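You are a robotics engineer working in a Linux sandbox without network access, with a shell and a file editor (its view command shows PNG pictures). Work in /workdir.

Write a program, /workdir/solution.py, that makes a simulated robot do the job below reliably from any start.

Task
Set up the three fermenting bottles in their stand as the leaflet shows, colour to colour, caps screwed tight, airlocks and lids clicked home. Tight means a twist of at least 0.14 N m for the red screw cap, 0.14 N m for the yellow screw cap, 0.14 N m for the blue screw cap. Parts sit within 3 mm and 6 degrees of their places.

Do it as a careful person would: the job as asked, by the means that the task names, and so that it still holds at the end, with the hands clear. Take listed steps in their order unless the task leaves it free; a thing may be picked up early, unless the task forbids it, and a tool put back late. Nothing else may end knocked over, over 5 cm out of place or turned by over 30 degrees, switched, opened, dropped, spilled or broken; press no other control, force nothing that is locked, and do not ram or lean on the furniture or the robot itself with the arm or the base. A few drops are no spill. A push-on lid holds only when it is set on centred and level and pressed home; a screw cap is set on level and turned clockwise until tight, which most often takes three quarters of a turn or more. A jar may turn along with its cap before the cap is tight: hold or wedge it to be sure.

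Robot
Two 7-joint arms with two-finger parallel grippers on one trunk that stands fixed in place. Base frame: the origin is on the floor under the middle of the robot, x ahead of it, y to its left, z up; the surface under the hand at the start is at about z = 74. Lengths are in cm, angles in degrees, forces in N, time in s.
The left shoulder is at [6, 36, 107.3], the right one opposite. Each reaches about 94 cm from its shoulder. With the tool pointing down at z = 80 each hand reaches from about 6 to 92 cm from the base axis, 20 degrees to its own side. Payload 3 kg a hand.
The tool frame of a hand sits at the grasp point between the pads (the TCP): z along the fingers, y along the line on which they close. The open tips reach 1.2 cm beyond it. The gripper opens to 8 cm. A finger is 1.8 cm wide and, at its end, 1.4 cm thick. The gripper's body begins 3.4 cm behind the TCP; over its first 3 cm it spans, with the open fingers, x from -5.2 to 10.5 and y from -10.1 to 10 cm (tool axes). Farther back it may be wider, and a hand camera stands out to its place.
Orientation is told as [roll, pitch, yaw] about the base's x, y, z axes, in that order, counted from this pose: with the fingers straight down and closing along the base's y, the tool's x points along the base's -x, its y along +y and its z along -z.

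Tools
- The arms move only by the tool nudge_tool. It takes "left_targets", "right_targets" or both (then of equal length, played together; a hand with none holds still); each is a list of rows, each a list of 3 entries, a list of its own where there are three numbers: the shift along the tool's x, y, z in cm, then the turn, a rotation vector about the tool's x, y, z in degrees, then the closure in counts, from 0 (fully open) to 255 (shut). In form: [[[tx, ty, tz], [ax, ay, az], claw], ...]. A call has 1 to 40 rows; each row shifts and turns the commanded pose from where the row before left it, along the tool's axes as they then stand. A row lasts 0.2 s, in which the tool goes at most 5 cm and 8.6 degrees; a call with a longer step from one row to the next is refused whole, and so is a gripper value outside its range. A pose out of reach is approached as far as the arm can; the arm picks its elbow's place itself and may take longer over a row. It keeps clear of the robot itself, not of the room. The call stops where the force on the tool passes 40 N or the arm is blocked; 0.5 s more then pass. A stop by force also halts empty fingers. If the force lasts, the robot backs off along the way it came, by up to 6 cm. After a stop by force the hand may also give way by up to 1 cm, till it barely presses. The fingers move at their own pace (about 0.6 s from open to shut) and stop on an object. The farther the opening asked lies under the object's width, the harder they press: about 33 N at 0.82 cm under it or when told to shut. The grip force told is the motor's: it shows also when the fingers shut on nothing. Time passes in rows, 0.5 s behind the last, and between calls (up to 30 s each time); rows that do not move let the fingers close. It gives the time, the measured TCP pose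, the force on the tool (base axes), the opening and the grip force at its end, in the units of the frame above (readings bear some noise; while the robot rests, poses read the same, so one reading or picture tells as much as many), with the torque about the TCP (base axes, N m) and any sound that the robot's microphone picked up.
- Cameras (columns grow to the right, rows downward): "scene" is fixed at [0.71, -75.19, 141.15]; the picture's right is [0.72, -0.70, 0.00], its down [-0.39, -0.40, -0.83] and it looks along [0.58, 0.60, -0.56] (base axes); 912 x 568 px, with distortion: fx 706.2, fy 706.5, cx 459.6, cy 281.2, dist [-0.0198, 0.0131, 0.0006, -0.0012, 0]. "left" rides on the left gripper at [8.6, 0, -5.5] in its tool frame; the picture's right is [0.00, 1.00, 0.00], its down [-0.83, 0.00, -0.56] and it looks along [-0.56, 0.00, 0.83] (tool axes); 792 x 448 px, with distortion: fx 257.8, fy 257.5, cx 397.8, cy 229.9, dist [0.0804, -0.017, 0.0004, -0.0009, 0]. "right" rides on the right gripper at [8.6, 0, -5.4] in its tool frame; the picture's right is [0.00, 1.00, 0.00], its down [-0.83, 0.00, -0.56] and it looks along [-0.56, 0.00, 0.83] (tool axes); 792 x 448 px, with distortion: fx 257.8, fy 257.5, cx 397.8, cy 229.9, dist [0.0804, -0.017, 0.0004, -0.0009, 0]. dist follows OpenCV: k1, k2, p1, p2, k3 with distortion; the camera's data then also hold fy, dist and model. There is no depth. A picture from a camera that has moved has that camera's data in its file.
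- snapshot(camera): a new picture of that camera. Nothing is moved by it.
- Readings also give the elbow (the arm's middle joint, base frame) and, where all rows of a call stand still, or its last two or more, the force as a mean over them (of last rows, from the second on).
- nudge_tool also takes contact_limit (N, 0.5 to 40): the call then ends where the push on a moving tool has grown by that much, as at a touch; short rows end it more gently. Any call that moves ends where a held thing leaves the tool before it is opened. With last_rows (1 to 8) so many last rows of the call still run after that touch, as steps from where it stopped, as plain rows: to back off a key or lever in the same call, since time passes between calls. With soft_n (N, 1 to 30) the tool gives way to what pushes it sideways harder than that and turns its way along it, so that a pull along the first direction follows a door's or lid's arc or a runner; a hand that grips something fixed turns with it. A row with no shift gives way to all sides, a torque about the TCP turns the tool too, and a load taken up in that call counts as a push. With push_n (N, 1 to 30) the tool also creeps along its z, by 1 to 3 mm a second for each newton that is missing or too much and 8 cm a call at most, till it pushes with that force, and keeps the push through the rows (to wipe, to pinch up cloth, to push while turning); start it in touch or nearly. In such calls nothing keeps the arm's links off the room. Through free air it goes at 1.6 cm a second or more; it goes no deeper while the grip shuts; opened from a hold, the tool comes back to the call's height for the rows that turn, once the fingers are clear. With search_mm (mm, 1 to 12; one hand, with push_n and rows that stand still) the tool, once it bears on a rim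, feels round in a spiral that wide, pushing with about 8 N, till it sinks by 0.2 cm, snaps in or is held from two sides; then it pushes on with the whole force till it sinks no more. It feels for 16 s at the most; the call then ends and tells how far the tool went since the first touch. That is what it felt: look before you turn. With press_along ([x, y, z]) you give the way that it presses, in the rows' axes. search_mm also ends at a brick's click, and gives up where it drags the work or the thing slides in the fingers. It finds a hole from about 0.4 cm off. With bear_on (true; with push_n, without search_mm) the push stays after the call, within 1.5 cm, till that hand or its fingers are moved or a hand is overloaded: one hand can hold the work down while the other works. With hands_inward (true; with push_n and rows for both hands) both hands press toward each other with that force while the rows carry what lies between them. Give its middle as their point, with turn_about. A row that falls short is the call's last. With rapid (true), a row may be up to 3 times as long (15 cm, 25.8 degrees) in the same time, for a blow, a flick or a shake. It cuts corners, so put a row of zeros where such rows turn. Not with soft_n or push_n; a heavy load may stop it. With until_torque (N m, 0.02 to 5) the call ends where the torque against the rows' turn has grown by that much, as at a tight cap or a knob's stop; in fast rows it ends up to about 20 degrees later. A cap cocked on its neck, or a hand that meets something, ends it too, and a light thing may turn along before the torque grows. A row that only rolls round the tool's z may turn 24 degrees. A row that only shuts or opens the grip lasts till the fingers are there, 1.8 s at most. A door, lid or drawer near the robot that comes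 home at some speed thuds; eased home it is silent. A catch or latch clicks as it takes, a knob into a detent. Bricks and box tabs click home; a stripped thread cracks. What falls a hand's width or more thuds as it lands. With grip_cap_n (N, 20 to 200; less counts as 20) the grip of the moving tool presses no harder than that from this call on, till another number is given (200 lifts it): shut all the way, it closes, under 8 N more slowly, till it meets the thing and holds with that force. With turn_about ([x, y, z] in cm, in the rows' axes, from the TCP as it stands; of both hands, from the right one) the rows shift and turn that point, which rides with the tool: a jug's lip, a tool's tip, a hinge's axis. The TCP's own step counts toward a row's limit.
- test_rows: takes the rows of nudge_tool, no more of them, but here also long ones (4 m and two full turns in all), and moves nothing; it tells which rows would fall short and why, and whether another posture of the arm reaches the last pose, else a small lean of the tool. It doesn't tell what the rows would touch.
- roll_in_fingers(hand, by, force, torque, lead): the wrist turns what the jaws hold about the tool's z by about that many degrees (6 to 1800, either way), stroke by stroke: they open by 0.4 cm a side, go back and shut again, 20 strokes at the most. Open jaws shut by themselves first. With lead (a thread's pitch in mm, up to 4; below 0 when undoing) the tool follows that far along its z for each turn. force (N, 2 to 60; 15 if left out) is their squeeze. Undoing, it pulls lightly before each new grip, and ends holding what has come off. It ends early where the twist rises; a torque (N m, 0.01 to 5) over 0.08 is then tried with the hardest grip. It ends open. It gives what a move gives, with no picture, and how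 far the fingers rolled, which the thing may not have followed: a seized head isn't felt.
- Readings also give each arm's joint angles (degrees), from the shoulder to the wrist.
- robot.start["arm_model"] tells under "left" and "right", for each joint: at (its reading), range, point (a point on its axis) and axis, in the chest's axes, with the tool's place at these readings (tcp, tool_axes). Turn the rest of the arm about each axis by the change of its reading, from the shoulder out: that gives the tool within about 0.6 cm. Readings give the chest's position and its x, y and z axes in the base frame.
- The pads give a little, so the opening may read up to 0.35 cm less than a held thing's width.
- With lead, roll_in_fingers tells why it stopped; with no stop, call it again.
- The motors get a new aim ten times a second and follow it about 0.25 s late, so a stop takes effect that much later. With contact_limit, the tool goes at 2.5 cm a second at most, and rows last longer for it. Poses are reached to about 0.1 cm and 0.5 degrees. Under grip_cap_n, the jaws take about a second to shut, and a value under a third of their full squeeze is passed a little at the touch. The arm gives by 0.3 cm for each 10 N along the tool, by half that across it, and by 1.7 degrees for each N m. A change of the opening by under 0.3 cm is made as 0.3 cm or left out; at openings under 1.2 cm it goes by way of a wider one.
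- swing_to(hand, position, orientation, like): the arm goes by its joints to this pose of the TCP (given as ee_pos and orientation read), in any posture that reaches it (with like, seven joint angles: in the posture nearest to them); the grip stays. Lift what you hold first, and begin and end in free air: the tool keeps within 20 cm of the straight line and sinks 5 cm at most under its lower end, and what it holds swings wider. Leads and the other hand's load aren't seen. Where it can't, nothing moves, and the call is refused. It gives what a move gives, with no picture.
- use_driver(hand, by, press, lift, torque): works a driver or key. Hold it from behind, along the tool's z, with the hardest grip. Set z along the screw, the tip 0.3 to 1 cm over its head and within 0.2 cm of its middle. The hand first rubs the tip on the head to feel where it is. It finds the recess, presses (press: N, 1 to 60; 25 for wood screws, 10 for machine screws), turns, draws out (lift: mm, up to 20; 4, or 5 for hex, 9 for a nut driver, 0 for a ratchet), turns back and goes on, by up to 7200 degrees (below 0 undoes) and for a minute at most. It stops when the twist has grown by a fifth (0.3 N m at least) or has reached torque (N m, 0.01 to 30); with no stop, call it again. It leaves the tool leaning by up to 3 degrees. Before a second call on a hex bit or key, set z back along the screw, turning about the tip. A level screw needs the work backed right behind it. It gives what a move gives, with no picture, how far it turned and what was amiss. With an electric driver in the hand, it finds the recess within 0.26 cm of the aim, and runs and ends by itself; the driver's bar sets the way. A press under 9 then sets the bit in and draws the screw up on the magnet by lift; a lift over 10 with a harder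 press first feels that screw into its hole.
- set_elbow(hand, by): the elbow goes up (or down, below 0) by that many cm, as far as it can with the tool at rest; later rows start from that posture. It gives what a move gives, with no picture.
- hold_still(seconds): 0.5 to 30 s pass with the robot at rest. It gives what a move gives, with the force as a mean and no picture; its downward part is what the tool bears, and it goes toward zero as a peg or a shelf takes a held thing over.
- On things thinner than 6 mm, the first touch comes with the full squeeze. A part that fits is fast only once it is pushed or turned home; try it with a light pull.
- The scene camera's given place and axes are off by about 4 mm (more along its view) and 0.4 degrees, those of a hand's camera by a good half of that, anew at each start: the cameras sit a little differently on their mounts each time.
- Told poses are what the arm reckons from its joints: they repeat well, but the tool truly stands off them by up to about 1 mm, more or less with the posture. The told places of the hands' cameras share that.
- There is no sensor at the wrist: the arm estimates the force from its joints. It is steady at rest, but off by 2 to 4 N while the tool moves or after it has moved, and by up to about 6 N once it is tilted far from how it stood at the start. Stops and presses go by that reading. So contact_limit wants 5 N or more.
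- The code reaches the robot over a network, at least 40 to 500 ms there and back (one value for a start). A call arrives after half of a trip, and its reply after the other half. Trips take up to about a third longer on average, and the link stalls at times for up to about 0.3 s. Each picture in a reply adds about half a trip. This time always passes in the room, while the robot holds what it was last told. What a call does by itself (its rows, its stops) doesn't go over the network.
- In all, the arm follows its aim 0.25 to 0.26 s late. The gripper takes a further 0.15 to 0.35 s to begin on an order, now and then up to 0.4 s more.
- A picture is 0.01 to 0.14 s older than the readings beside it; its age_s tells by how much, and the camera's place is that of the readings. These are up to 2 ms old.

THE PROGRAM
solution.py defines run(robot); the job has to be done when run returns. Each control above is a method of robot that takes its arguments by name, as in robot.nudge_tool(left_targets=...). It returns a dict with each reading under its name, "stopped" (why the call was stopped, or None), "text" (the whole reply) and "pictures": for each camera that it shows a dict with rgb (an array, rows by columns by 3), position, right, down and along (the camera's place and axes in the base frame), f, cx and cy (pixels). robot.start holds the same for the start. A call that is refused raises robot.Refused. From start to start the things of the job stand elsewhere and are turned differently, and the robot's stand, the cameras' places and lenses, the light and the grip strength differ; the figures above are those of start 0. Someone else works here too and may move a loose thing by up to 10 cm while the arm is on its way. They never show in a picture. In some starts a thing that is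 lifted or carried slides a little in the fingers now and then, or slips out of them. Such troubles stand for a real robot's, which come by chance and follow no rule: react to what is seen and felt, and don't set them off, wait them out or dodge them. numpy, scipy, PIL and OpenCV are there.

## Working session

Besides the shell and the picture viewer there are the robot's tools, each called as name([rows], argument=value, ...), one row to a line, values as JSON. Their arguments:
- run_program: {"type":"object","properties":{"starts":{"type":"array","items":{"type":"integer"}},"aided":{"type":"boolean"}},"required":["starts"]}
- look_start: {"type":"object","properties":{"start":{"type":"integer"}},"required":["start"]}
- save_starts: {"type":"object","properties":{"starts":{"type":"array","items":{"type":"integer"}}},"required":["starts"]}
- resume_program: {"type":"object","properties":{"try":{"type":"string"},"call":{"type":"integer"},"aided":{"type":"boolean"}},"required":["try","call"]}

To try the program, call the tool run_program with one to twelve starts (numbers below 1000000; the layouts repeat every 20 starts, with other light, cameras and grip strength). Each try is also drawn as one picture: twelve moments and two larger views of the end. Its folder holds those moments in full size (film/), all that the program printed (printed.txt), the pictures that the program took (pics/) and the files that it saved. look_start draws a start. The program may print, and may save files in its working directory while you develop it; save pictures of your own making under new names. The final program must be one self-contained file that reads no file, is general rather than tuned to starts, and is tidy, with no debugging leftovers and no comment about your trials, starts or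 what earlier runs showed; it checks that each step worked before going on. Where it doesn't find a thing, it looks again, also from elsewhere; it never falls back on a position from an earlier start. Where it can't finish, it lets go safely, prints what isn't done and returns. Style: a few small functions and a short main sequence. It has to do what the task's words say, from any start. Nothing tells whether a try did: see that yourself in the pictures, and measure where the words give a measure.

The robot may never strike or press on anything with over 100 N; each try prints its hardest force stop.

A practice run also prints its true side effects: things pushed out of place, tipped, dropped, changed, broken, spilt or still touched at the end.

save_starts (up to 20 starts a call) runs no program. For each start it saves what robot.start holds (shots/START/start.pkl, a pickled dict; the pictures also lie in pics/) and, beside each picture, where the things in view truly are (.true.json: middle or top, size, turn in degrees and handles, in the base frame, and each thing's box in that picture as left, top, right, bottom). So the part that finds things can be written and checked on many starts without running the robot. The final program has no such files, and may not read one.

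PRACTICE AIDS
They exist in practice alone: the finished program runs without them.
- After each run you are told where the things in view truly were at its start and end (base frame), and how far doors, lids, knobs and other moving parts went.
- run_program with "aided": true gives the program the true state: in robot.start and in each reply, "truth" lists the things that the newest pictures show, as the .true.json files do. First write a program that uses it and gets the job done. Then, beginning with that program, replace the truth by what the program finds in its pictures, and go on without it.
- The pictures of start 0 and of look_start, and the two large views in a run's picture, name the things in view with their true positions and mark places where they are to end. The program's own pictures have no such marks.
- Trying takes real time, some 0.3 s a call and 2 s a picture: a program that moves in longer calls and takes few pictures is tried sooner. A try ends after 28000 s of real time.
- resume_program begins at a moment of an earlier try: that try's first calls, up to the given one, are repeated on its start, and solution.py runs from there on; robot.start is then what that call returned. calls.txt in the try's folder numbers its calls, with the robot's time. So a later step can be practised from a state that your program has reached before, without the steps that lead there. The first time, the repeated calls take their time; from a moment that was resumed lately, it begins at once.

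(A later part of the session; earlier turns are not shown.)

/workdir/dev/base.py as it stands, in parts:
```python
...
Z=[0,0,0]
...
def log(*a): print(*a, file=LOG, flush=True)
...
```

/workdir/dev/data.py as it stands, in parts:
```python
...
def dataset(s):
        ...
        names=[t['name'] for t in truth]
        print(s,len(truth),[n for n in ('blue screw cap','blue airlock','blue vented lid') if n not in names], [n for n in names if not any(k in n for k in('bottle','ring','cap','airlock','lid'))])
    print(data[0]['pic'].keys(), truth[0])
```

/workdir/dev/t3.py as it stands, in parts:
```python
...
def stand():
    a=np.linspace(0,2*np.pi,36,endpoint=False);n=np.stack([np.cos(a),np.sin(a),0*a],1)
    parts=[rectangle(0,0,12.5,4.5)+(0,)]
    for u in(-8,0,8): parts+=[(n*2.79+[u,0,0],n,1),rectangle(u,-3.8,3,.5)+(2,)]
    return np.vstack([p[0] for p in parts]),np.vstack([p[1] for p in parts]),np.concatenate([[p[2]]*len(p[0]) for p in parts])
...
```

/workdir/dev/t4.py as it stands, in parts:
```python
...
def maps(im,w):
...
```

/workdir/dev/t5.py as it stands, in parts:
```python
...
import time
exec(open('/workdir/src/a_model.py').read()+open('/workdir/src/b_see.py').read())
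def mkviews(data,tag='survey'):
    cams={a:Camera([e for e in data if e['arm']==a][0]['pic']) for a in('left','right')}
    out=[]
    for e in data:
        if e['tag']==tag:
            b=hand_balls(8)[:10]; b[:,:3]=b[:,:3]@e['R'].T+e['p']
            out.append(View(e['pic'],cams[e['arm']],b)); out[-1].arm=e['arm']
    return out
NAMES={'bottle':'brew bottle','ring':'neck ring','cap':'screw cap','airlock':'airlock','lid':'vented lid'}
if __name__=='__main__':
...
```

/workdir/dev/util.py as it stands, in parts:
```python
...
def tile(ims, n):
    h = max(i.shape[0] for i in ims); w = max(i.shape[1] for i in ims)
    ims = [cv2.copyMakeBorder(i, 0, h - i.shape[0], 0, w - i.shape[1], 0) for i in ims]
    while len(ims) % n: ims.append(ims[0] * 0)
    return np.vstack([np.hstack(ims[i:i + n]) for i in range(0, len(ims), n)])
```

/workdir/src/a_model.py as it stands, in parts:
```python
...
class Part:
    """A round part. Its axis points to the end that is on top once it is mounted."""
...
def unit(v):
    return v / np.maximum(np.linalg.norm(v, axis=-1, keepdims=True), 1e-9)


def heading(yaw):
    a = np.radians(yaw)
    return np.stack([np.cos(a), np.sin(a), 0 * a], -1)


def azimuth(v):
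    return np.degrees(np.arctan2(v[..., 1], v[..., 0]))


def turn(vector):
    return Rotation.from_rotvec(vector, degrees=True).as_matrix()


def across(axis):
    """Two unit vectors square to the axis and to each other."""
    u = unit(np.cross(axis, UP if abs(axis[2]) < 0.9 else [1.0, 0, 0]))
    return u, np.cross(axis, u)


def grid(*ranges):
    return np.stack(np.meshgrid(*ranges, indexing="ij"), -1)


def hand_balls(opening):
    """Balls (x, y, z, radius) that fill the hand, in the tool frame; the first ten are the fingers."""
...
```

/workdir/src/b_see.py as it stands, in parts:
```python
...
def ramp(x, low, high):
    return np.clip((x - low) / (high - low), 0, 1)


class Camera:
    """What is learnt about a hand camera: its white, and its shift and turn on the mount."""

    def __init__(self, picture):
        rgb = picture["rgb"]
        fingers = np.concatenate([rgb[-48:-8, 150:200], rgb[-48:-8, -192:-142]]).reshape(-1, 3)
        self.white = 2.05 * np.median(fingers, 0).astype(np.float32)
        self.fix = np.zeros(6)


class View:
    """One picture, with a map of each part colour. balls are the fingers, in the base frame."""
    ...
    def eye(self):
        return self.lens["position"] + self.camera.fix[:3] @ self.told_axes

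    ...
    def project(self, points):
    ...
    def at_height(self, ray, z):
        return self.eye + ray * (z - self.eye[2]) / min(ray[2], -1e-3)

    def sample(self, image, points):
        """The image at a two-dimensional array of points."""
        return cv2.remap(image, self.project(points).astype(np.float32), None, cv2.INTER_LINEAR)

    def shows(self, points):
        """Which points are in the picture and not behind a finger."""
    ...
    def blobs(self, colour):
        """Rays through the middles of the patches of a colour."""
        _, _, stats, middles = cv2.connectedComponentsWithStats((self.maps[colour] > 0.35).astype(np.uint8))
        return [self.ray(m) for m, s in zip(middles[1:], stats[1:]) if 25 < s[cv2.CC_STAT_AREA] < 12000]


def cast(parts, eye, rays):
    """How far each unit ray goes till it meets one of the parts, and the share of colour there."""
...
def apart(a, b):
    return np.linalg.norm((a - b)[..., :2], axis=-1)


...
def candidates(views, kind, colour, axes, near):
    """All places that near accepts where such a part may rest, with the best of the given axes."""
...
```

View /tmp/a.png

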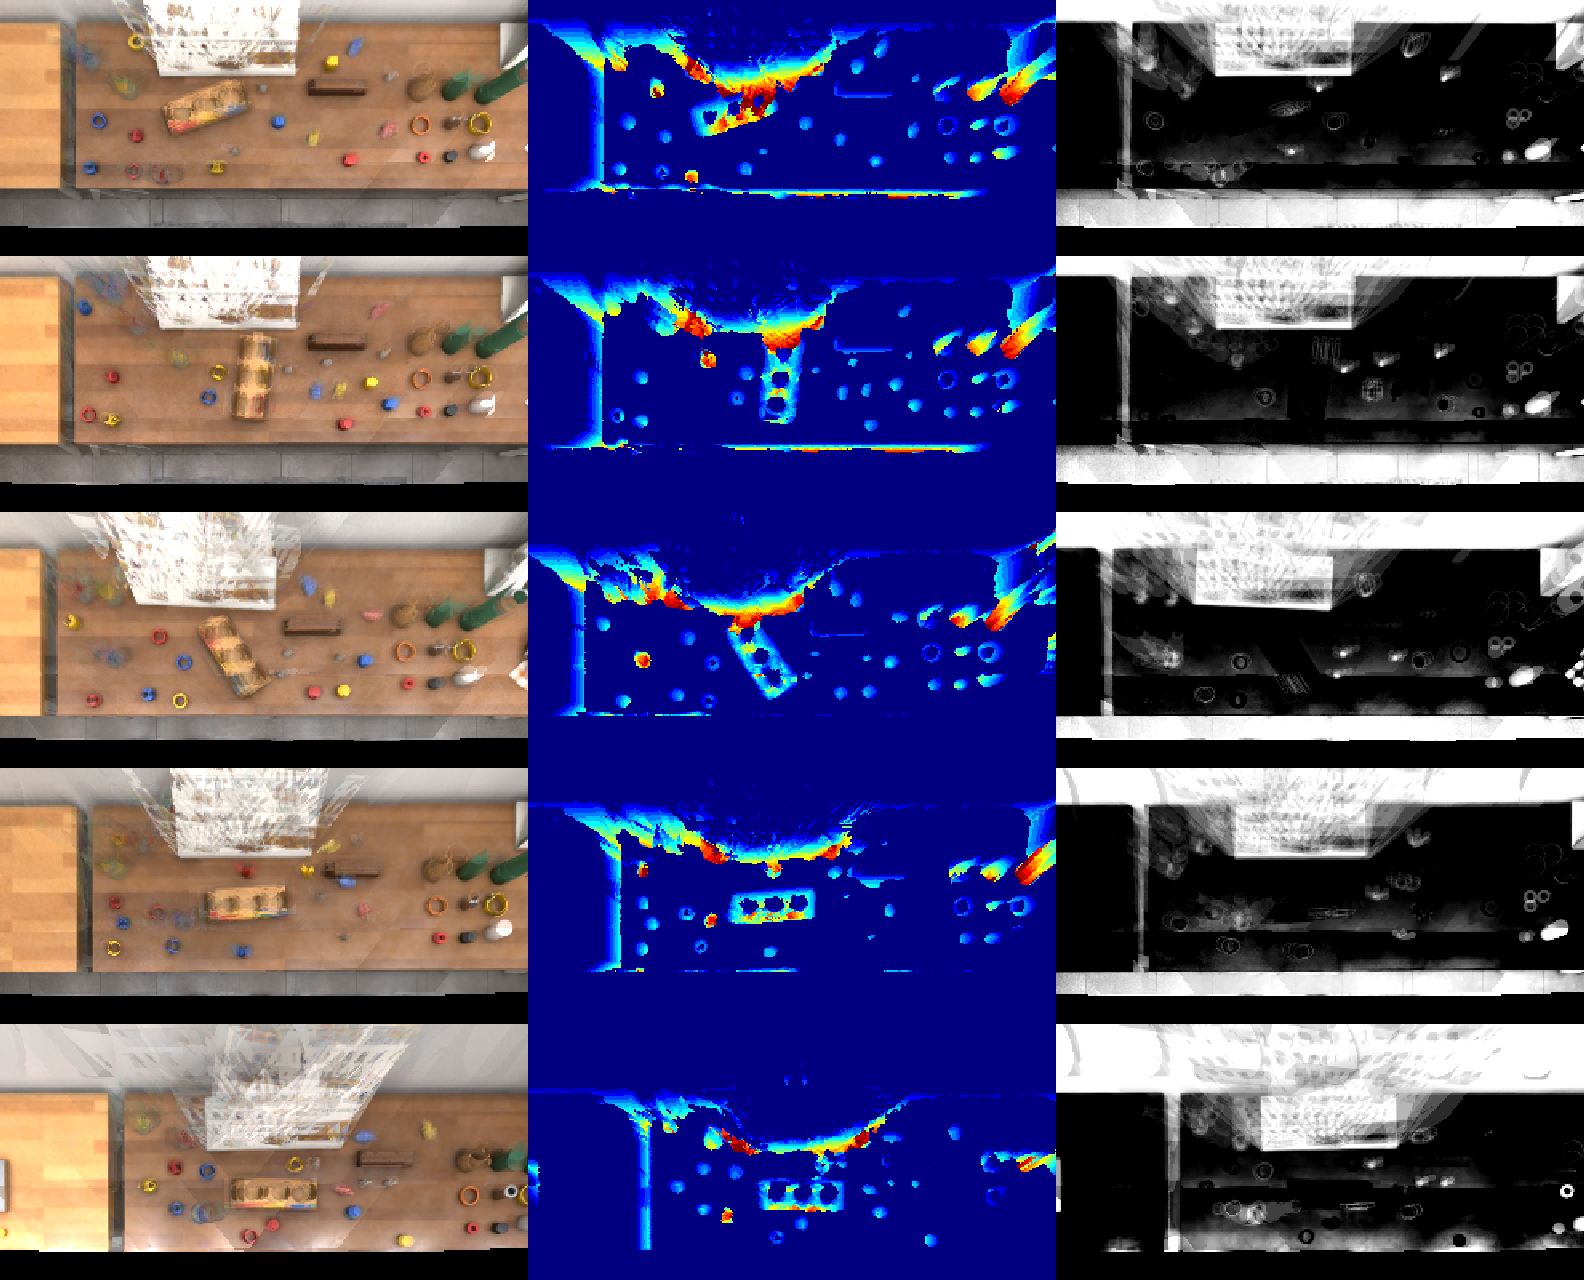

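```bash
cd /workdir && cat > dev/t7.py <<'EOF'
from t5 import *
ims=[]
for s in map(int,sys.argv[1:]):
    data,truth=dataset(s); views=mkviews(data)
    C=grid(np.arange(100,20,-.5),np.arange(65,-100,-.5)); Z=np.zeros(C.shape[:2])
    O=[];c=np.array(truth[0]['centre'])
    for v in views:
        L=np.log(v.rgb+.02); F=np.dstack([L[...,1],L[...,0]-L[...,1],L[...,1]-L[...,2]])
        P=np.dstack([C,Z+74]); m=v.shows(P)&(v.sample(v.maps['white'],P)<.2)&(abs(C[...,0]-c[0])<20)&(abs(C[...,1]-c[1])<45)
        t=np.median(v.sample(F,P)[m],0); F=F-t
        warm,lemon=F[...,1],F[...,2]
        odd=(F[...,0]<-.38)|(abs(lemon-warm)>.13)|((warm<-.3)&(v.maps['white']<.3))
        O.append(cv2.morphologyEx(odd.astype(np.float32),cv2.MORPH_CLOSE,np.ones((3,3),np.uint8)))
    H=Z.copy(); alive=np.ones(C.shape[:2],bool)
    for h in np.arange(0,28,1.):
        P=np.dstack([C,0*H+74+h]); sh=np.array([v.shows(P) for v in views]); o=np.array([v.sample(m,P) for v,m in zip(views,O)])
        vote=(o*sh).sum(0)/np.maximum(sh.sum(0),1)
        if h==0:
            V=vote
            rgb=np.array([v.sample(v.rgb,P) for v in views]);rgb[~sh]=np.nan;rgb=np.nan_to_num(np.nanmedian(rgb,0))
        alive&=(vote>=.6)&(sh.sum(0)>=2)
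        H+=alive
    ims+=[np.clip(rgb[...,::-1]*300,0,255).astype(np.uint8),cv2.applyColorMap(np.clip(H*16,0,255).astype(np.uint8),cv2.COLORMAP_JET),cv2.cvtColor((V*255).astype(np.uint8),cv2.COLOR_GRAY2BGR)]
cv2.imwrite('/tmp/a.png',cv2.resize(tile(ims,3),None,fx=1.6,fy=1.6,interpolation=cv2.INTER_NEAREST))
EOF
python dev/t7.py 20 23 24 35 37 2>&1 | grep -v -i warn | tail -3
```

```text
  rgb=np.array([v.sample(v.rgb,P) for v in views]);rgb[~sh]=np.nan;rgb=np.nan_to_num(np.nanmedian(rgb,0))
```

View /tmp/a.png

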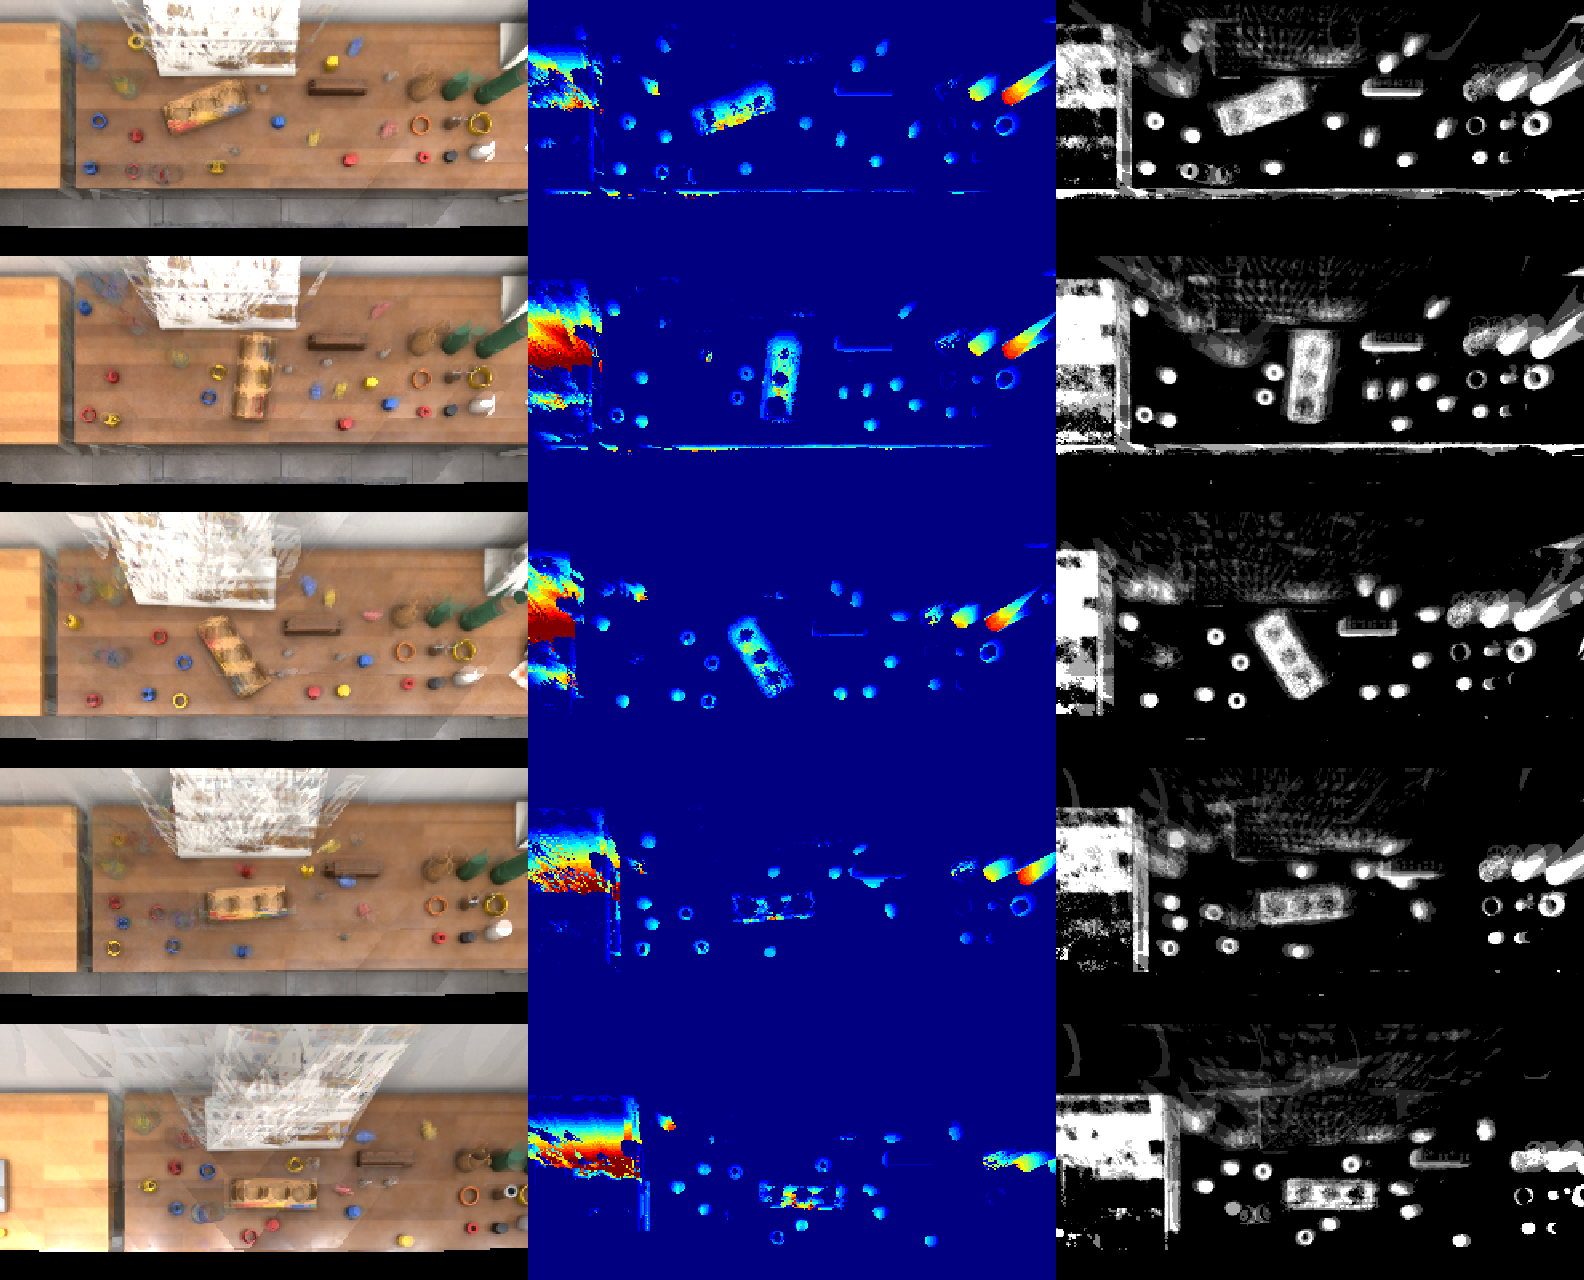

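```bash
cd /workdir && cat > dev/t7.py <<'EOF'
from t5 import *
ims=[]
def relief(views,C):
    levels=np.arange(0,30,1.); S=[]
    logs=[np.log(v.rgb+.03) for v in views]
    for h in levels:
        P=np.dstack([C,0*C[...,0]+74+h]); tot=0;sq=0;n=0
        for v,L in zip(views,logs):
            im=v.sample(L,P); m=cv2.erode(v.shows(P).astype(np.float32),np.ones((7,7)))
            f=(im-cv2.GaussianBlur(im,(0,0),1.5))*m[...,None]
            e=cv2.GaussianBlur((f*f).sum(-1),(0,0),1.5)
            f=f/np.sqrt(e+.0006)[...,None]
            tot=tot+f;sq=sq+(f*f).sum(-1);n=n+m
        S.append(cv2.GaussianBlur(((tot*tot).sum(-1)-sq)/np.maximum(n*(n-1),9),(0,0),1.5))
    S=np.array(S); return levels[S.argmax(0)],S.max(0)
for s in map(int,sys.argv[1:]):
    data,truth=dataset(s); views=mkviews(data)
    C=grid(np.arange(100,20,-.5),np.arange(65,-100,-.5))
    t0=time.perf_counter();H,S=relief(views,C);print(time.perf_counter()-t0)
    col=lambda t:cv2.applyColorMap(np.clip(H*12+20,0,255).astype(np.uint8),cv2.COLORMAP_JET)*(S>t)[...,None].astype(np.uint8)
    ims+=[col(.25),col(.38),cv2.cvtColor((np.clip(S,0,1)*255).astype(np.uint8),cv2.COLOR_GRAY2BGR)]
cv2.imwrite('/tmp/a.png',cv2.resize(tile(ims,3),None,fx=1.6,fy=1.6,interpolation=cv2.INTER_NEAREST))
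EOF
python dev/t7.py 20 23 24 35 37 2>&1 | grep -v -i warn | tail -3
```

```text
3.172387579000315
3.183232246999978
2.863456048000444
```

View /tmp/a.png

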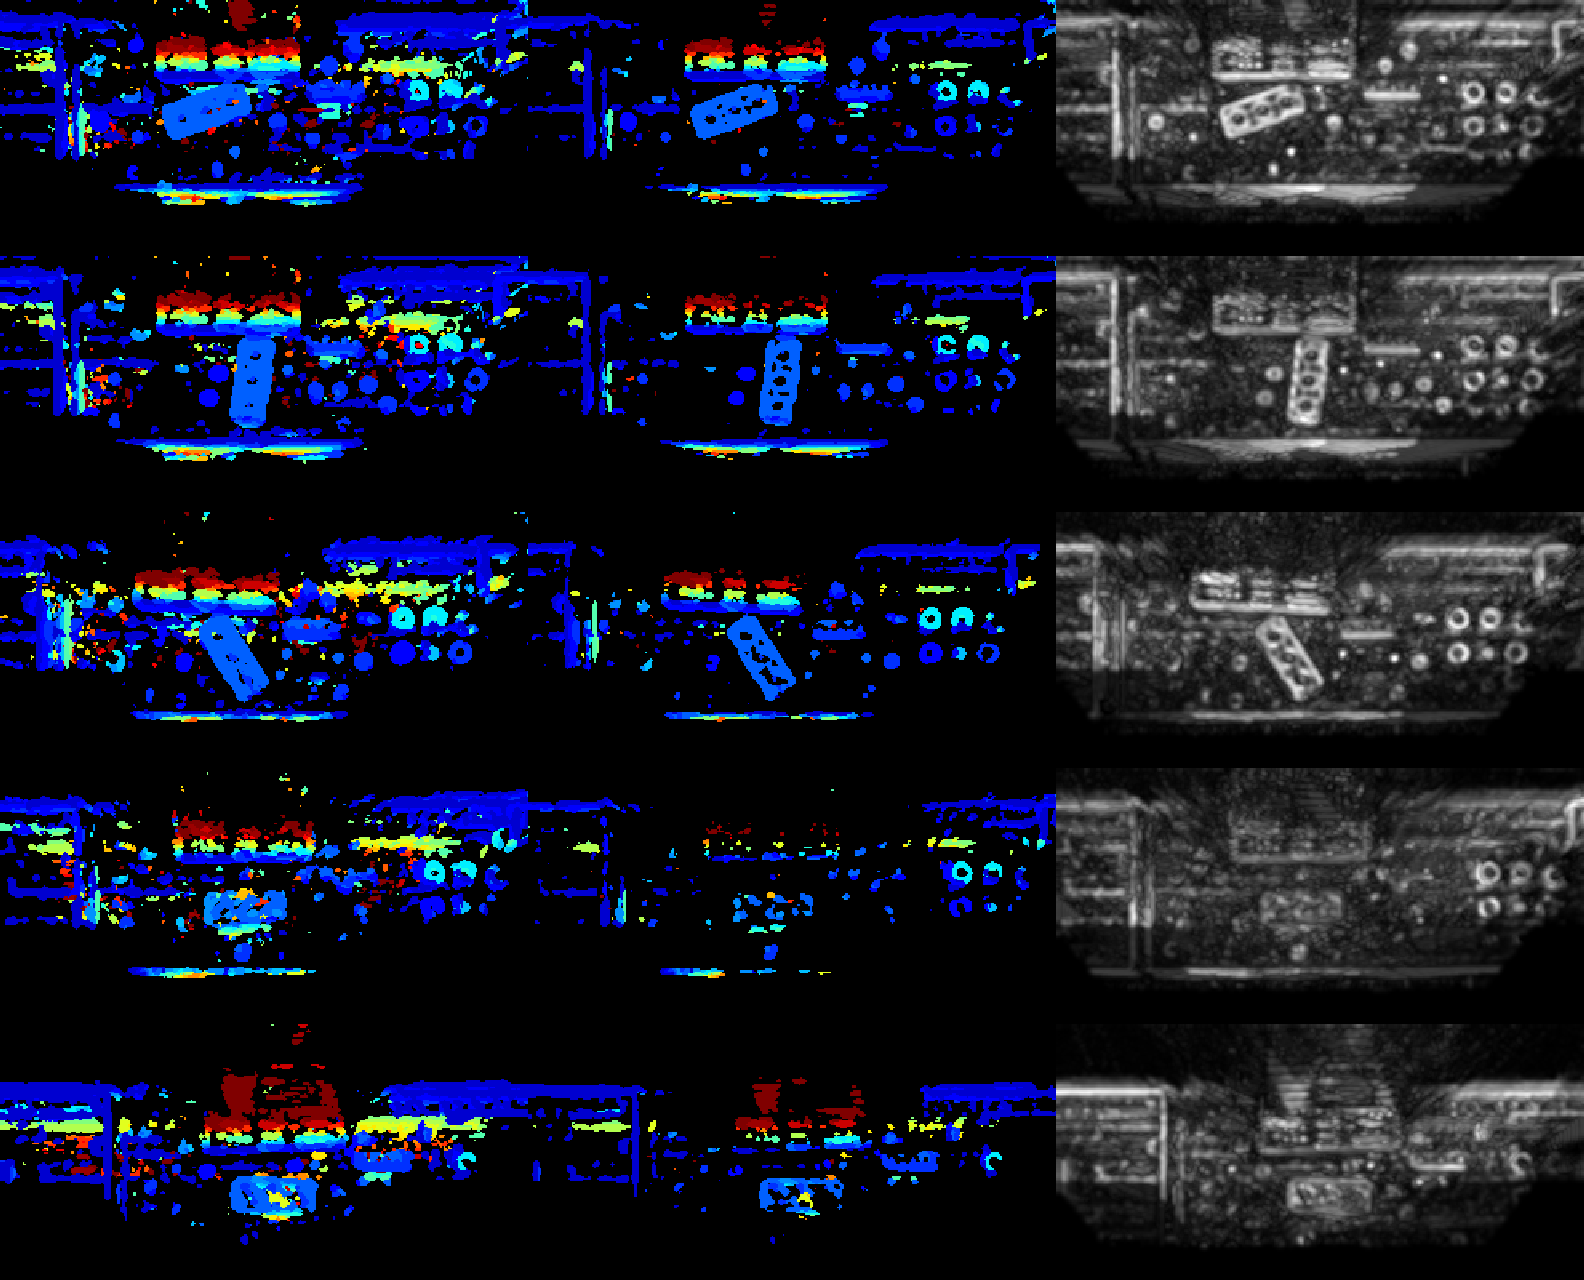

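```bash
cd /workdir && python - <<'EOF'
p='src/b_see.py';s=open(p).read()
s=s.replace('''    """What is learnt about a hand camera: its white, and its shift and turn on the mount."""
''','''    """What is learnt about a hand camera: its white, its shift and turn on the mount, its arm's offset."""
''').replace("        self.fix = np.zeros(6)\n","        self.fix, self.offset = np.zeros(6), np.zeros(3)\n")
s=s.replace('return self.lens["position"] + self.camera.fix[:3] @ self.told_axes','return self.lens["position"] + self.camera.offset + self.camera.fix[:3] @ self.told_axes')
open(p,'w').write(s)
EOF
cat > src/c_fit.py <<'EOF'
# ---------------------------------------------------------------- fitting outlines to edges

def circle(centre, axis, radius, spacing=0.3):
    """Points on a circle, and its direction at each."""
    u, v = across(axis)
    angle = np.linspace(0, 2 * np.pi, max(8, int(2 * np.pi * radius / spacing)), endpoint=False)[:, None]
    return centre + radius * (np.cos(angle) * u + np.sin(angle) * v), np.cos(angle) * v - np.sin(angle) * u


def line(start, end, spacing=0.3):
    """Points on a line, short of its ends, and its direction at each."""
    shares = np.linspace(0, 1, max(2, int(np.linalg.norm(end - start) / spacing)) + 2)[1:-1, None]
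    return start + shares * (end - start), np.tile(unit(end - start), (len(shares), 1))


def visible_edges(view, curves, hiders):
    points, directions = (np.vstack(side) for side in zip(*curves))
    rays = points - view.eye
    clear = cast(hiders, view.eye, unit(rays))[0] > np.linalg.norm(rays, axis=1) - 0.06
    keep = clear & view.shows(points)
    return points[keep], directions[keep]


def part_edges(view, parts, hiders=()):
    """The rims and side outlines of parts that a view shows."""
    curves = []
    for part in parts:
        towards = view.eye - part.centre
        towards -= part.axis * (towards @ part.axis)
        distance, towards = np.linalg.norm(towards), unit(towards)
        for outer, inner, low, high, _ in TUBES[part.kind]:
            ends = [part.centre + h * part.axis for h in (low, high)]
            curves += [circle(end, part.axis, r) for end in ends for r in (outer, inner) if r]
            if distance > outer:
                lean = outer / distance
                for side in (-1, 1):
                    out = lean * towards + side * np.sqrt(1 - lean ** 2) * np.cross(part.axis, towards)
                    curves.append(line(*(end + (outer + 0.002) * out for end in ends), 0.2))
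    return visible_edges(view, curves, [*parts, *hiders])


def nearest_edges(view, pixels, normals, reach):
    """How far along each normal the picture has an edge, and how clear that is (0 to 1)."""
    along = np.arange(-reach - 1, reach + 1.01, 0.5)
    strips = (pixels[:, None] + along[:, None] * normals[:, None]).astype(np.float32)
    profile = cv2.remap(view.rgb, strips, None, cv2.INTER_CUBIC, borderMode=cv2.BORDER_REPLICATE)
    slope = np.linalg.norm(profile[:, 2:] - profile[:, :-2], axis=2)
    before, here, after, along = slope[:, :-2], slope[:, 1:-1], slope[:, 2:], along[2:-2]
    peaks = here * ((here >= before) & (here > after))
    best = np.arange(len(pixels)), np.argmax(np.sqrt(peaks) * np.exp(-0.5 * (along / reach) ** 2), 1)
    between = 0.25 * (before - after) / np.minimum(before - 2 * here + after, -1e-6)
    return along[best[1]] + np.clip(between[best], -0.5, 0.5), ramp(peaks[best], 0.012, 0.04)


def fit_edges(views, edges, pivot, basis, spread, reaches):
    """Moves a rigid outline onto the pictures' edges.

    spread is how far off it may be: three shifts and three turns about pivot, in the rows of basis, and
    with six more also the camera's fix. Returns the shift, the turn and the share of the outline found.
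    """
    pairs = [(v, e) for v, e in zip(views, edges) if len(e[0])]
    spread, first_fix = np.array(spread, float), views[0].camera.fix
    x = np.zeros(len(spread))
    if not pairs:
        return np.zeros(3), np.eye(3), 0.0

    def pixels(x, step=0.0):
        views[0].camera.fix = first_fix + (x[6:] if len(x) > 6 else 0)
        turned = turn(x[3:6] @ basis).T
        return np.vstack([v.project((p + step * d - pivot) @ turned + pivot + x[:3] @ basis) for v, (p, d) in pairs])

    cuts = np.cumsum([len(e[0]) for _, e in pairs])[:-1]
    for reach in reaches:
        start = pixels(x)
        normals = unit(pixels(x, 0.02) - start)[:, ::-1] * [1, -1]
        found = [nearest_edges(v, p, n, reach) for (v, _), p, n in zip(pairs, np.split(start, cuts), np.split(normals, cuts))]
        miss, clear = np.hstack(found)
        slopes = np.array([((pixels(x + 1e-3 * e) - start) * normals).sum(1) / 1e-3 for e in np.eye(len(x))])
        for _ in range(4):
            weights = 0.25 * clear / (1 + (3 * miss / reach) ** 2)
            change = np.linalg.solve(slopes * weights @ slopes.T + np.diag(spread ** -2), slopes * weights @ miss - x / spread ** 2)
            x, miss = x + change, miss - change @ slopes
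    pixels(x)
    return x[:3] @ basis, turn(x[3:6] @ basis), float(np.mean(clear * (abs(miss) < 1)))


def refine(views, parts, spread, reaches=(4, 3, 2, 2), basis=np.eye(3), hiders=()):
    """The last of some rigidly joined parts, after fitting them all to the edges."""
    last = parts[-1]
    edges = [part_edges(v, parts, hiders) for v in views]
    shift, turned, found = fit_edges(views, edges, last.centre, basis, spread, reaches)
    return replace(last, centre=last.centre + shift, axis=turned @ last.axis, score=found)


@dataclass
class Stand:
    """The middle of the stand's top, and the heading from the red hole to the blue one."""
    top: np.ndarray
    yaw: float
    score: float = 0.0

    def at(self, along, aside=0.0):
        return self.top + np.multiply.outer(along, heading(self.yaw)) + np.multiply.outer(aside, heading(self.yaw + 90))

    def border(self, along, aside, length, width, lift=0.0):
        corners = self.at(along + length / 2 * np.array([-1, 1, 1, -1]), aside + width / 2 * np.array([-1, -1, 1, 1]))
        return [line(a + lift * UP, b + lift * UP, 0.5) for a, b in zip(corners, np.roll(corners, 1, 0))]

    def refined(self, views, spread, reaches, hiders=()):
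        curves = self.border(0, 0, *STAND_SIZE[:2])
        for along in HOLE.values():
            curves += [circle(self.at(along), UP, HOLE_RADIUS, 0.5), *self.border(along, STRIP_ASIDE, 6, 1, 0.05)]
        edges = [visible_edges(v, curves, hiders) for v in views]
        shift, turned, found = fit_edges(views, edges, self.top, np.eye(3), spread, reaches)
        return Stand(self.top + shift, self.yaw + azimuth(turned[:, 0]), found)


def find_stand(views):
    """The stand, by its row of red, yellow and blue strips; None where there is none."""
    def strips(stand):
        spots = {c: stand.at(HOLE[c] + np.linspace(-2.5, 2.5, 9), STRIP_ASIDE)[None] for c in COLOURS}
        return sum(min(v.sample(v.maps[c], spots[c]).mean() for c in COLOURS) for v in views)

    guesses = []
    for view in views:
        reds, blues = ([view.at_height(r, TABLE + STAND_SIZE[2]) for r in view.blobs(c)] for c in ("red", "blue"))
        for red, blue in ((r, b) for r in reds for b in blues if abs(apart(r, b) - 16) < 2):
            yaw = azimuth(blue - red)
            guesses.append(Stand((red + blue) / 2 - STRIP_ASIDE * heading(yaw + 90), yaw))
    fits = [g.refined(views, [2, 2, 0.2, 1e-3, 1e-3, 5], (6, 5, 4, 3)) for g in sorted(guesses, key=strips)[-5:]]
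    return max((f for f in fits if strips(f) > 0.5), key=lambda f: f.score, default=None)


EOF
cat > src/d_world.py <<'EOF'
# ---------------------------------------------------------------- what is on the table

CELL = 0.5
FLOOR_PLAN = grid(np.arange(20, 105, CELL), np.arange(-100, 70, CELL), [TABLE])[:, :, 0]
LEAFLET_RISE, LEAFLET_DEPTH, WALL_GAP = 29.5, 10.0, 2.5


def backdrop(views, stand):
    """The leaflet's foot (two points) and the wall's x, from where the table gives way to white."""
    shown = np.array([v.shows(FLOOR_PLAN) for v in views])
    white = (shown * [v.sample(v.maps["white"], FLOOR_PLAN) for v in views]).sum(0) / np.maximum(shown.sum(0), 1)
    rise = np.roll(white, -1, 0) - np.roll(white, 2, 0)
    xs, ys = FLOOR_PLAN[:, 0, 0], FLOOR_PLAN[0, :, 1]
    middle, best = np.searchsorted(ys, stand.top[1]), (-np.inf,)
    for slope in np.linspace(-0.12, 0.12, 25):
        rows = np.arange(len(xs))[:, None] + slope * (ys - ys[middle]) / CELL
        lines = ndimage.map_coordinates(rise, np.broadcast_arrays(rows, np.arange(len(ys))), order=1)
        right, left = np.cumsum(lines[:, middle::-1] - 0.3, 1), np.cumsum(lines[:, middle:] - 0.3, 1)
        lengths = np.where(xs > stand.top[0], right.max(1) + left.max(1), -np.inf)
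        row = lengths.argmax()
        if lengths[row] > best[0]:
            ends = ys[[middle - right[row].argmax(), middle + left[row].argmax()]]
            back = xs[np.where(xs > xs[row] + LEAFLET_DEPTH, lines.sum(1), -np.inf).argmax()]
            best = lengths[row], slope, xs[row], ends, back
    _, slope, front, ends, back = best
    return [np.array([[x + slope * (y - ys[middle]), y, TABLE] for y in span])
            for x, span in ((front, ends + [-0.5, 0.5]), (back + WALL_GAP, ys[[0, -1]]))]


def sheet(foot, top, spacing):
    """Points all over a four-sided sheet that is swept from the line foot by the vector top."""
    along, up = (np.linspace(0, 1, int(np.linalg.norm(v) / spacing) + 2) for v in (foot[1] - foot[0], top))
    return (foot[0] + grid(along, up) @ [foot[1] - foot[0], top]).reshape(-1, 3)


def relief(views):
    """Tops of whatever stands on the table: the heights at which the views agree on the fine detail."""
    logs, levels, agreement = [np.log(v.rgb + 0.03) for v in views], np.arange(0, 28.0), []
    for level in levels:
        total, squares, count = 0, 0, 0
        for view, image in zip(views, logs):
            shown = cv2.erode(view.shows(FLOOR_PLAN + level * UP).astype(np.float32), np.ones((7, 7)))
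            flat = view.sample(image, FLOOR_PLAN + level * UP)
            detail = (flat - cv2.GaussianBlur(flat, (0, 0), 1.5)) * shown[..., None]
            detail /= np.sqrt(cv2.GaussianBlur((detail ** 2).sum(-1), (0, 0), 1.5) + 6e-4)[..., None]
            total, squares, count = total + detail, squares + (detail ** 2).sum(-1), count + shown
        agreement.append(cv2.GaussianBlur(((total ** 2).sum(-1) - squares) / np.maximum(count * (count - 1), 12), (0, 0), 1.5))
    heights = levels[np.argmax(agreement, 0)]
    return (FLOOR_PLAN + heights[..., None] * UP)[(np.max(agreement, 0) > 0.35) & (heights > 1)]


def skin(part):
    """Points all over a part."""
    tubes = [(2.7, 0, -6.3, 1.6, 0), (1.7, 0, 1.6, 6.3, 0)] if part.kind == "bottle" else TUBES[part.kind]
    return np.vstack([circle(part.centre + h * part.axis, part.axis, outer, 0.6)[0]
                      for outer, _, low, high, _ in tubes for h in np.linspace(low, high, int(high - low) + 2)])


def resting_axes(kind, fallen):
    lying = list(heading(np.arange(0, 360, 20.0)))
    return lying if kind == "airlock" else [UP] + lying * (fallen and kind != "ring")


class World:
    """The stand, the loose and the mounted parts, and all else that is in the hands' way."""

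    def __init__(self):
        self.stand, self.loose, self.stacks = None, [], {c: [] for c in COLOURS}
        self.leaflet, self.wall, self.clutter = None, None, np.zeros((0, 3))

    def open_table(self, points):
        """Which points lie where a loose part can: before the wall, and beside the stand and the leaflet."""
        x, y = points[..., 0], points[..., 1]
        local = (points - self.stand.top) @ heading(self.stand.yaw + np.array([0, 90])).T
        behind = (x > np.interp(y, *self.leaflet.T[1::-1]) - 0.5) & (y > self.leaflet[0, 1]) & (y < self.leaflet[1, 1])
        inside = (x > 20) & (x < self.wall[:, 0].max()) & (abs(y) < 95)
        return inside & ~behind & (abs(local) > STAND_SIZE[:2] / 2).any(-1)

    def find_parts(self, views, fallen=False):
        """Gives each part that is not mounted yet the place that suits it best, one part to a place."""
        wanted = [(k, "white" if k == "bell" else c) for c in COLOURS for k in STEPS[len(self.stacks[c]):]]
        offers = [p for k, c in sorted(set(wanted)) for p in candidates(views, k, c, resting_axes(k, fallen), self.open_table)]
        self.loose = []
        for part in sorted(offers, key=lambda p: 0.004 * max(0, apart(p.centre, self.stand.top) - 50) - p.score):
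            free = all(apart(part.centre, p.centre) > 0.8 * (RADIUS[part.kind] + RADIUS[p.kind]) for p in self.loose)
            if part.score > 0.6 and free and (part.kind, part.colour) in wanted:
                wanted.remove((part.kind, part.colour))
                self.loose.append(part)

    def find_clutter(self, views):
        tops = relief(views)
        tops = tops[self.open_table(tops)]
        known = cKDTree(np.vstack([self.stand_points(), *map(skin, self.loose)])[:, :2])
        tops = tops[known.query(tops[:, :2])[0] > 1.5]
        self.clutter = np.vstack([tops[tops[:, 2] - d > TABLE] - d * UP for d in np.arange(0, 28, 1.5)])

    def stand_points(self):
        along, aside = grid(np.linspace(-12.5, 12.5, 41), np.linspace(-4.5, 4.5, 16)).reshape(-1, 2).T
        return np.vstack([self.stand.at(along, aside) - d * UP for d in (0, 1.5)])

    def obstacles(self, without=None):
        parts = [p for p in self.loose + sum(self.stacks.values(), []) if p is not without]
        slant, back = np.array([LEAFLET_DEPTH, 0, LEAFLET_RISE]), np.array([LEAFLET_DEPTH + 6, 0, 0])
        room = [sheet(self.leaflet, slant, 0.8), sheet(self.leaflet, back, 1.0), sheet(self.wall, 75 * UP, 1.5)]
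        return cKDTree(np.vstack([*room, self.clutter, self.stand_points(), *map(skin, parts)]))

    def seat(self, kind, colour):
        """Where a part belongs: on the axis of what is mounted already."""
        stack = self.stacks[colour]
        x, y, _ = stack[-1].centre if stack else self.stand.at(HOLE[colour])
        return Part(kind, "white" if kind == "bell" else colour, np.array([x, y, TABLE + SEAT[kind]]), UP)


EOF
cat > dev/lib.py <<'EOF'
from data import *
import time
exec(''.join(open('/workdir/src/'+f).read() for f in sorted(__import__('os').listdir('/workdir/src')) if f.endswith('.py')))
NAMES={'bottle':'brew bottle','ring':'neck ring','cap':'screw cap','airlock':'airlock','lid':'vented lid'}
def mkviews(data,tag='survey',cams=None):
    cams=cams or {a:Camera([e for e in data if e['arm']==a][0]['pic']) for a in('left','right')}
    out=[]
    for e in data:
        if e['tag']==tag:
            b=hand_balls(8)[:10]; b[:,:3]=b[:,:3]@e['R'].T+e['p']
            out.append(View(e['pic'],cams[e['arm']],b)); out[-1].arm=e['arm']
    return out,cams
def world_of(s):
    data,truth=dataset(s); views,cams=mkviews(data); cal,_=mkviews(data,'cal',cams)
    w=World(); w.stand=find_stand(views); first=w.stand
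    w.stand=replace(w.stand,top=np.append(w.stand.top[:2],77))
    for i,a in enumerate(cams):
        st=w.stand.refined([v for v in cal if v.arm==a],[1,1,.3,1e-3,1e-3,3,.2,.2,.2,.2,.2,.2],(8,6,4,3,2,2))
        if i==0: w.stand=Stand(np.append(st.top[:2],77),st.yaw)
        cams[a].offset=w.stand.top-st.top
    w.leaflet,w.wall=backdrop(views,w.stand)
    return w,views,truth,first,st,cams
EOF
cat > dev/t8.py <<'EOF'
from lib import *
for s in map(int,sys.argv[1:]):
    w,views,truth,first,st,cams=world_of(s); t=truth[0]
    w.find_parts(views); w.find_clutter(views)
    bad=[]
    for p in w.loose:
        T=[t for t in truth if t['name']==('airlock bell' if p.kind=='bell' else f'{p.colour} {NAMES[p.kind]}')]
        if T and min(apart(p.centre,np.array(t['centre'])) for t in T)>.5: bad.append((str(p),p.centre,round(p.score,2)))
    print(s,first.top-t['centre'],round((first.yaw-t['yaw']+180)%360-180,1),round(first.score,2),round(st.score,2),'leaf',w.leaflet[:,:2].ravel(),'wall',round(w.wall[:,0].mean()-w.leaflet[:,0].mean(),1),len(w.loose),round(min(p.score for p in w.loose),2),bad)
    pickle.dump(dict(stand=(w.stand.top,w.stand.yaw),leaflet=w.leaflet,wall=w.wall,clutter=w.clutter,loose=[(p.kind,p.colour,p.centre,p.axis) for p in w.loose]),open(f'/tmp/w{s%20}.pkl','wb'))
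EOF
export OMP_NUM_THREADS=1 OPENBLAS_NUM_THREADS=1
python dev/t8.py 20 21 22 23 24 25 26 27 28 29 > /tmp/o1 2>&1 & cd /workdir; python dev/t8.py 30 31 32 33 34 35 36 37 38 39 > /tmp/o2 2>&1; wait; cat /tmp/o1 /tmp/o2
```

```text
20 [-0.31 -0.08  1.36] -0.5 0.9 0.97 leaf [ 94. -91.  94.  70.] wall 13.0 18 0.76 []
21 [-0.04 -0.19  1.71] 0.0 0.78 0.96 leaf [ 89.5 -81.   89.5  70. ] wall 16.5 18 0.8 []
22 [-0.47 -0.2   1.19] -0.8 0.59 0.95 leaf [ 94. -86.  94.  70.] wall 13.0 18 0.81 []
23 [0.02 0.09 1.48] 0.2 0.81 0.98 leaf [ 94. -91.  94.  70.] wall 13.0 18 0.75 []
24 [0.01 0.1  1.38] -0.3 0.73 0.96 leaf [ 89.  -85.5  89.   70. ] wall 13.0 18 0.82 []
25 [-0.13 -0.08  1.62] 0.2 0.77 0.97 leaf [  79.  -100.5   79.    70. ] wall 14.5 18 0.69 []
26 [-0.32  0.04  1.6 ] 0.4 0.68 0.98 leaf [ 94. -91.  94.  70.] wall 13.0 18 0.77 []
27 [-0.24 -0.06  1.46] 0.1 0.91 0.97 leaf [  89.  -100.5   89.    70. ] wall 15.5 18 0.81 []
28 [-0.35  0.28  1.6 ] 0.3 0.65 0.97 leaf [ 94.  -95.5  94.   70. ] wall 13.0 18 0.78 []
29 [-0.08 -0.17  1.59] -0.4 0.86 0.96 leaf [ 94.  -85.5  94.   70. ] wall 13.0 18 0.79 []
30 [-0.91 -0.49  1.81] 0.1 0.71 0.97 leaf [ 94.  -81.5  94.   70. ] wall 13.0 18 0.81 [('red lid', array([ 59.72, -35.01,  75.  ]), np.float64(0.96)), ('yellow lid', array([ 78.81, -42.94,  75.  ]), np.float64(0.94)), ('red ring', array([70.85, 33.12, 74.5 ]), np.float64(0.9)), ('blue ring', array([63.91, 39.89, 74.5 ]), np.float64(0.89)), ('blue bottle', array([50.44, 24.  , 80.3 ]), np.float64(0.89)), ('red airlock', array([ 46.53, -25.98,  75.5 ]), np.float64(0.88)), ('white bell', array([ 47.14, -19.61,  75.55]), np.float64(0.87)), ('white bell', array([ 54.64, -13.45,  75.55]), np.float64(0.86)), ('red bottle', array([82.11, 30.23, 80.3 ]), np.float64(0.86)), ('yellow airlock',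 array([ 63.18, -45.49,  75.5 ]), np.float64(0.84)), ('white bell', array([52.31, -7.67, 75.55]), np.float64(0.83)), ('red cap', array([63.41, 27.84, 75.15]), np.float64(0.83)), ('yellow ring', array([59.64, 20.44, 74.5 ]), np.float64(0.82)), ('blue cap', array([53.15, 37.07, 75.15]), np.float64(0.82)), ('yellow bottle', array([68.04, 18.82, 80.3 ]), np.float64(0.82)), ('yellow cap', array([55.43, 13.29, 75.15]), np.float64(0.81))]
31 [-0.25  0.05  1.28] -0.1 0.93 0.97 leaf [ 94. -86.  94.  70.] wall 13.0 18 0.77 []
32 [-0.07 -0.29  1.77] -0.8 0.75 0.97 leaf [ 89. -86.  89.  70.] wall 16.5 18 0.8 []
33 [-0.14 -0.07  1.5 ] -0.1 0.64 0.98 leaf [ 84.5 -91.   84.5  70. ] wall 15.5 18 0.72 []
34 [0.09 0.01 1.12] 0.3 0.73 0.98 leaf [ 84.5 -96.   84.5  70. ] wall 19.0 18 0.71 []
35 [-0.12  0.18  2.05] 0.8 0.54 0.97 leaf [ 89. -96.  89.  70.] wall 16.0 18 0.77 []
36 [ 0.1  -0.31  1.53] -0.6 0.77 0.96 leaf [ 72.5 -18.   72.5  26.5] wall 19.0 18 0.8 []
37 [-0.09 -0.24  1.34] 0.3 0.64 0.96 leaf [  79.5 -100.5   79.5   70. ] wall 14.0 18 0.79 []
38 [-0.04 -0.06  1.75] 0.2 0.58 0.96 leaf [ 89. -86.  89.  70.] wall 16.0 18 0.79 []
39 [0.16 0.26 1.02] -0.1 0.7 0.96 leaf [  84.5 -100.5   84.5   70. ] wall 19.0 18 0.78 []
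```

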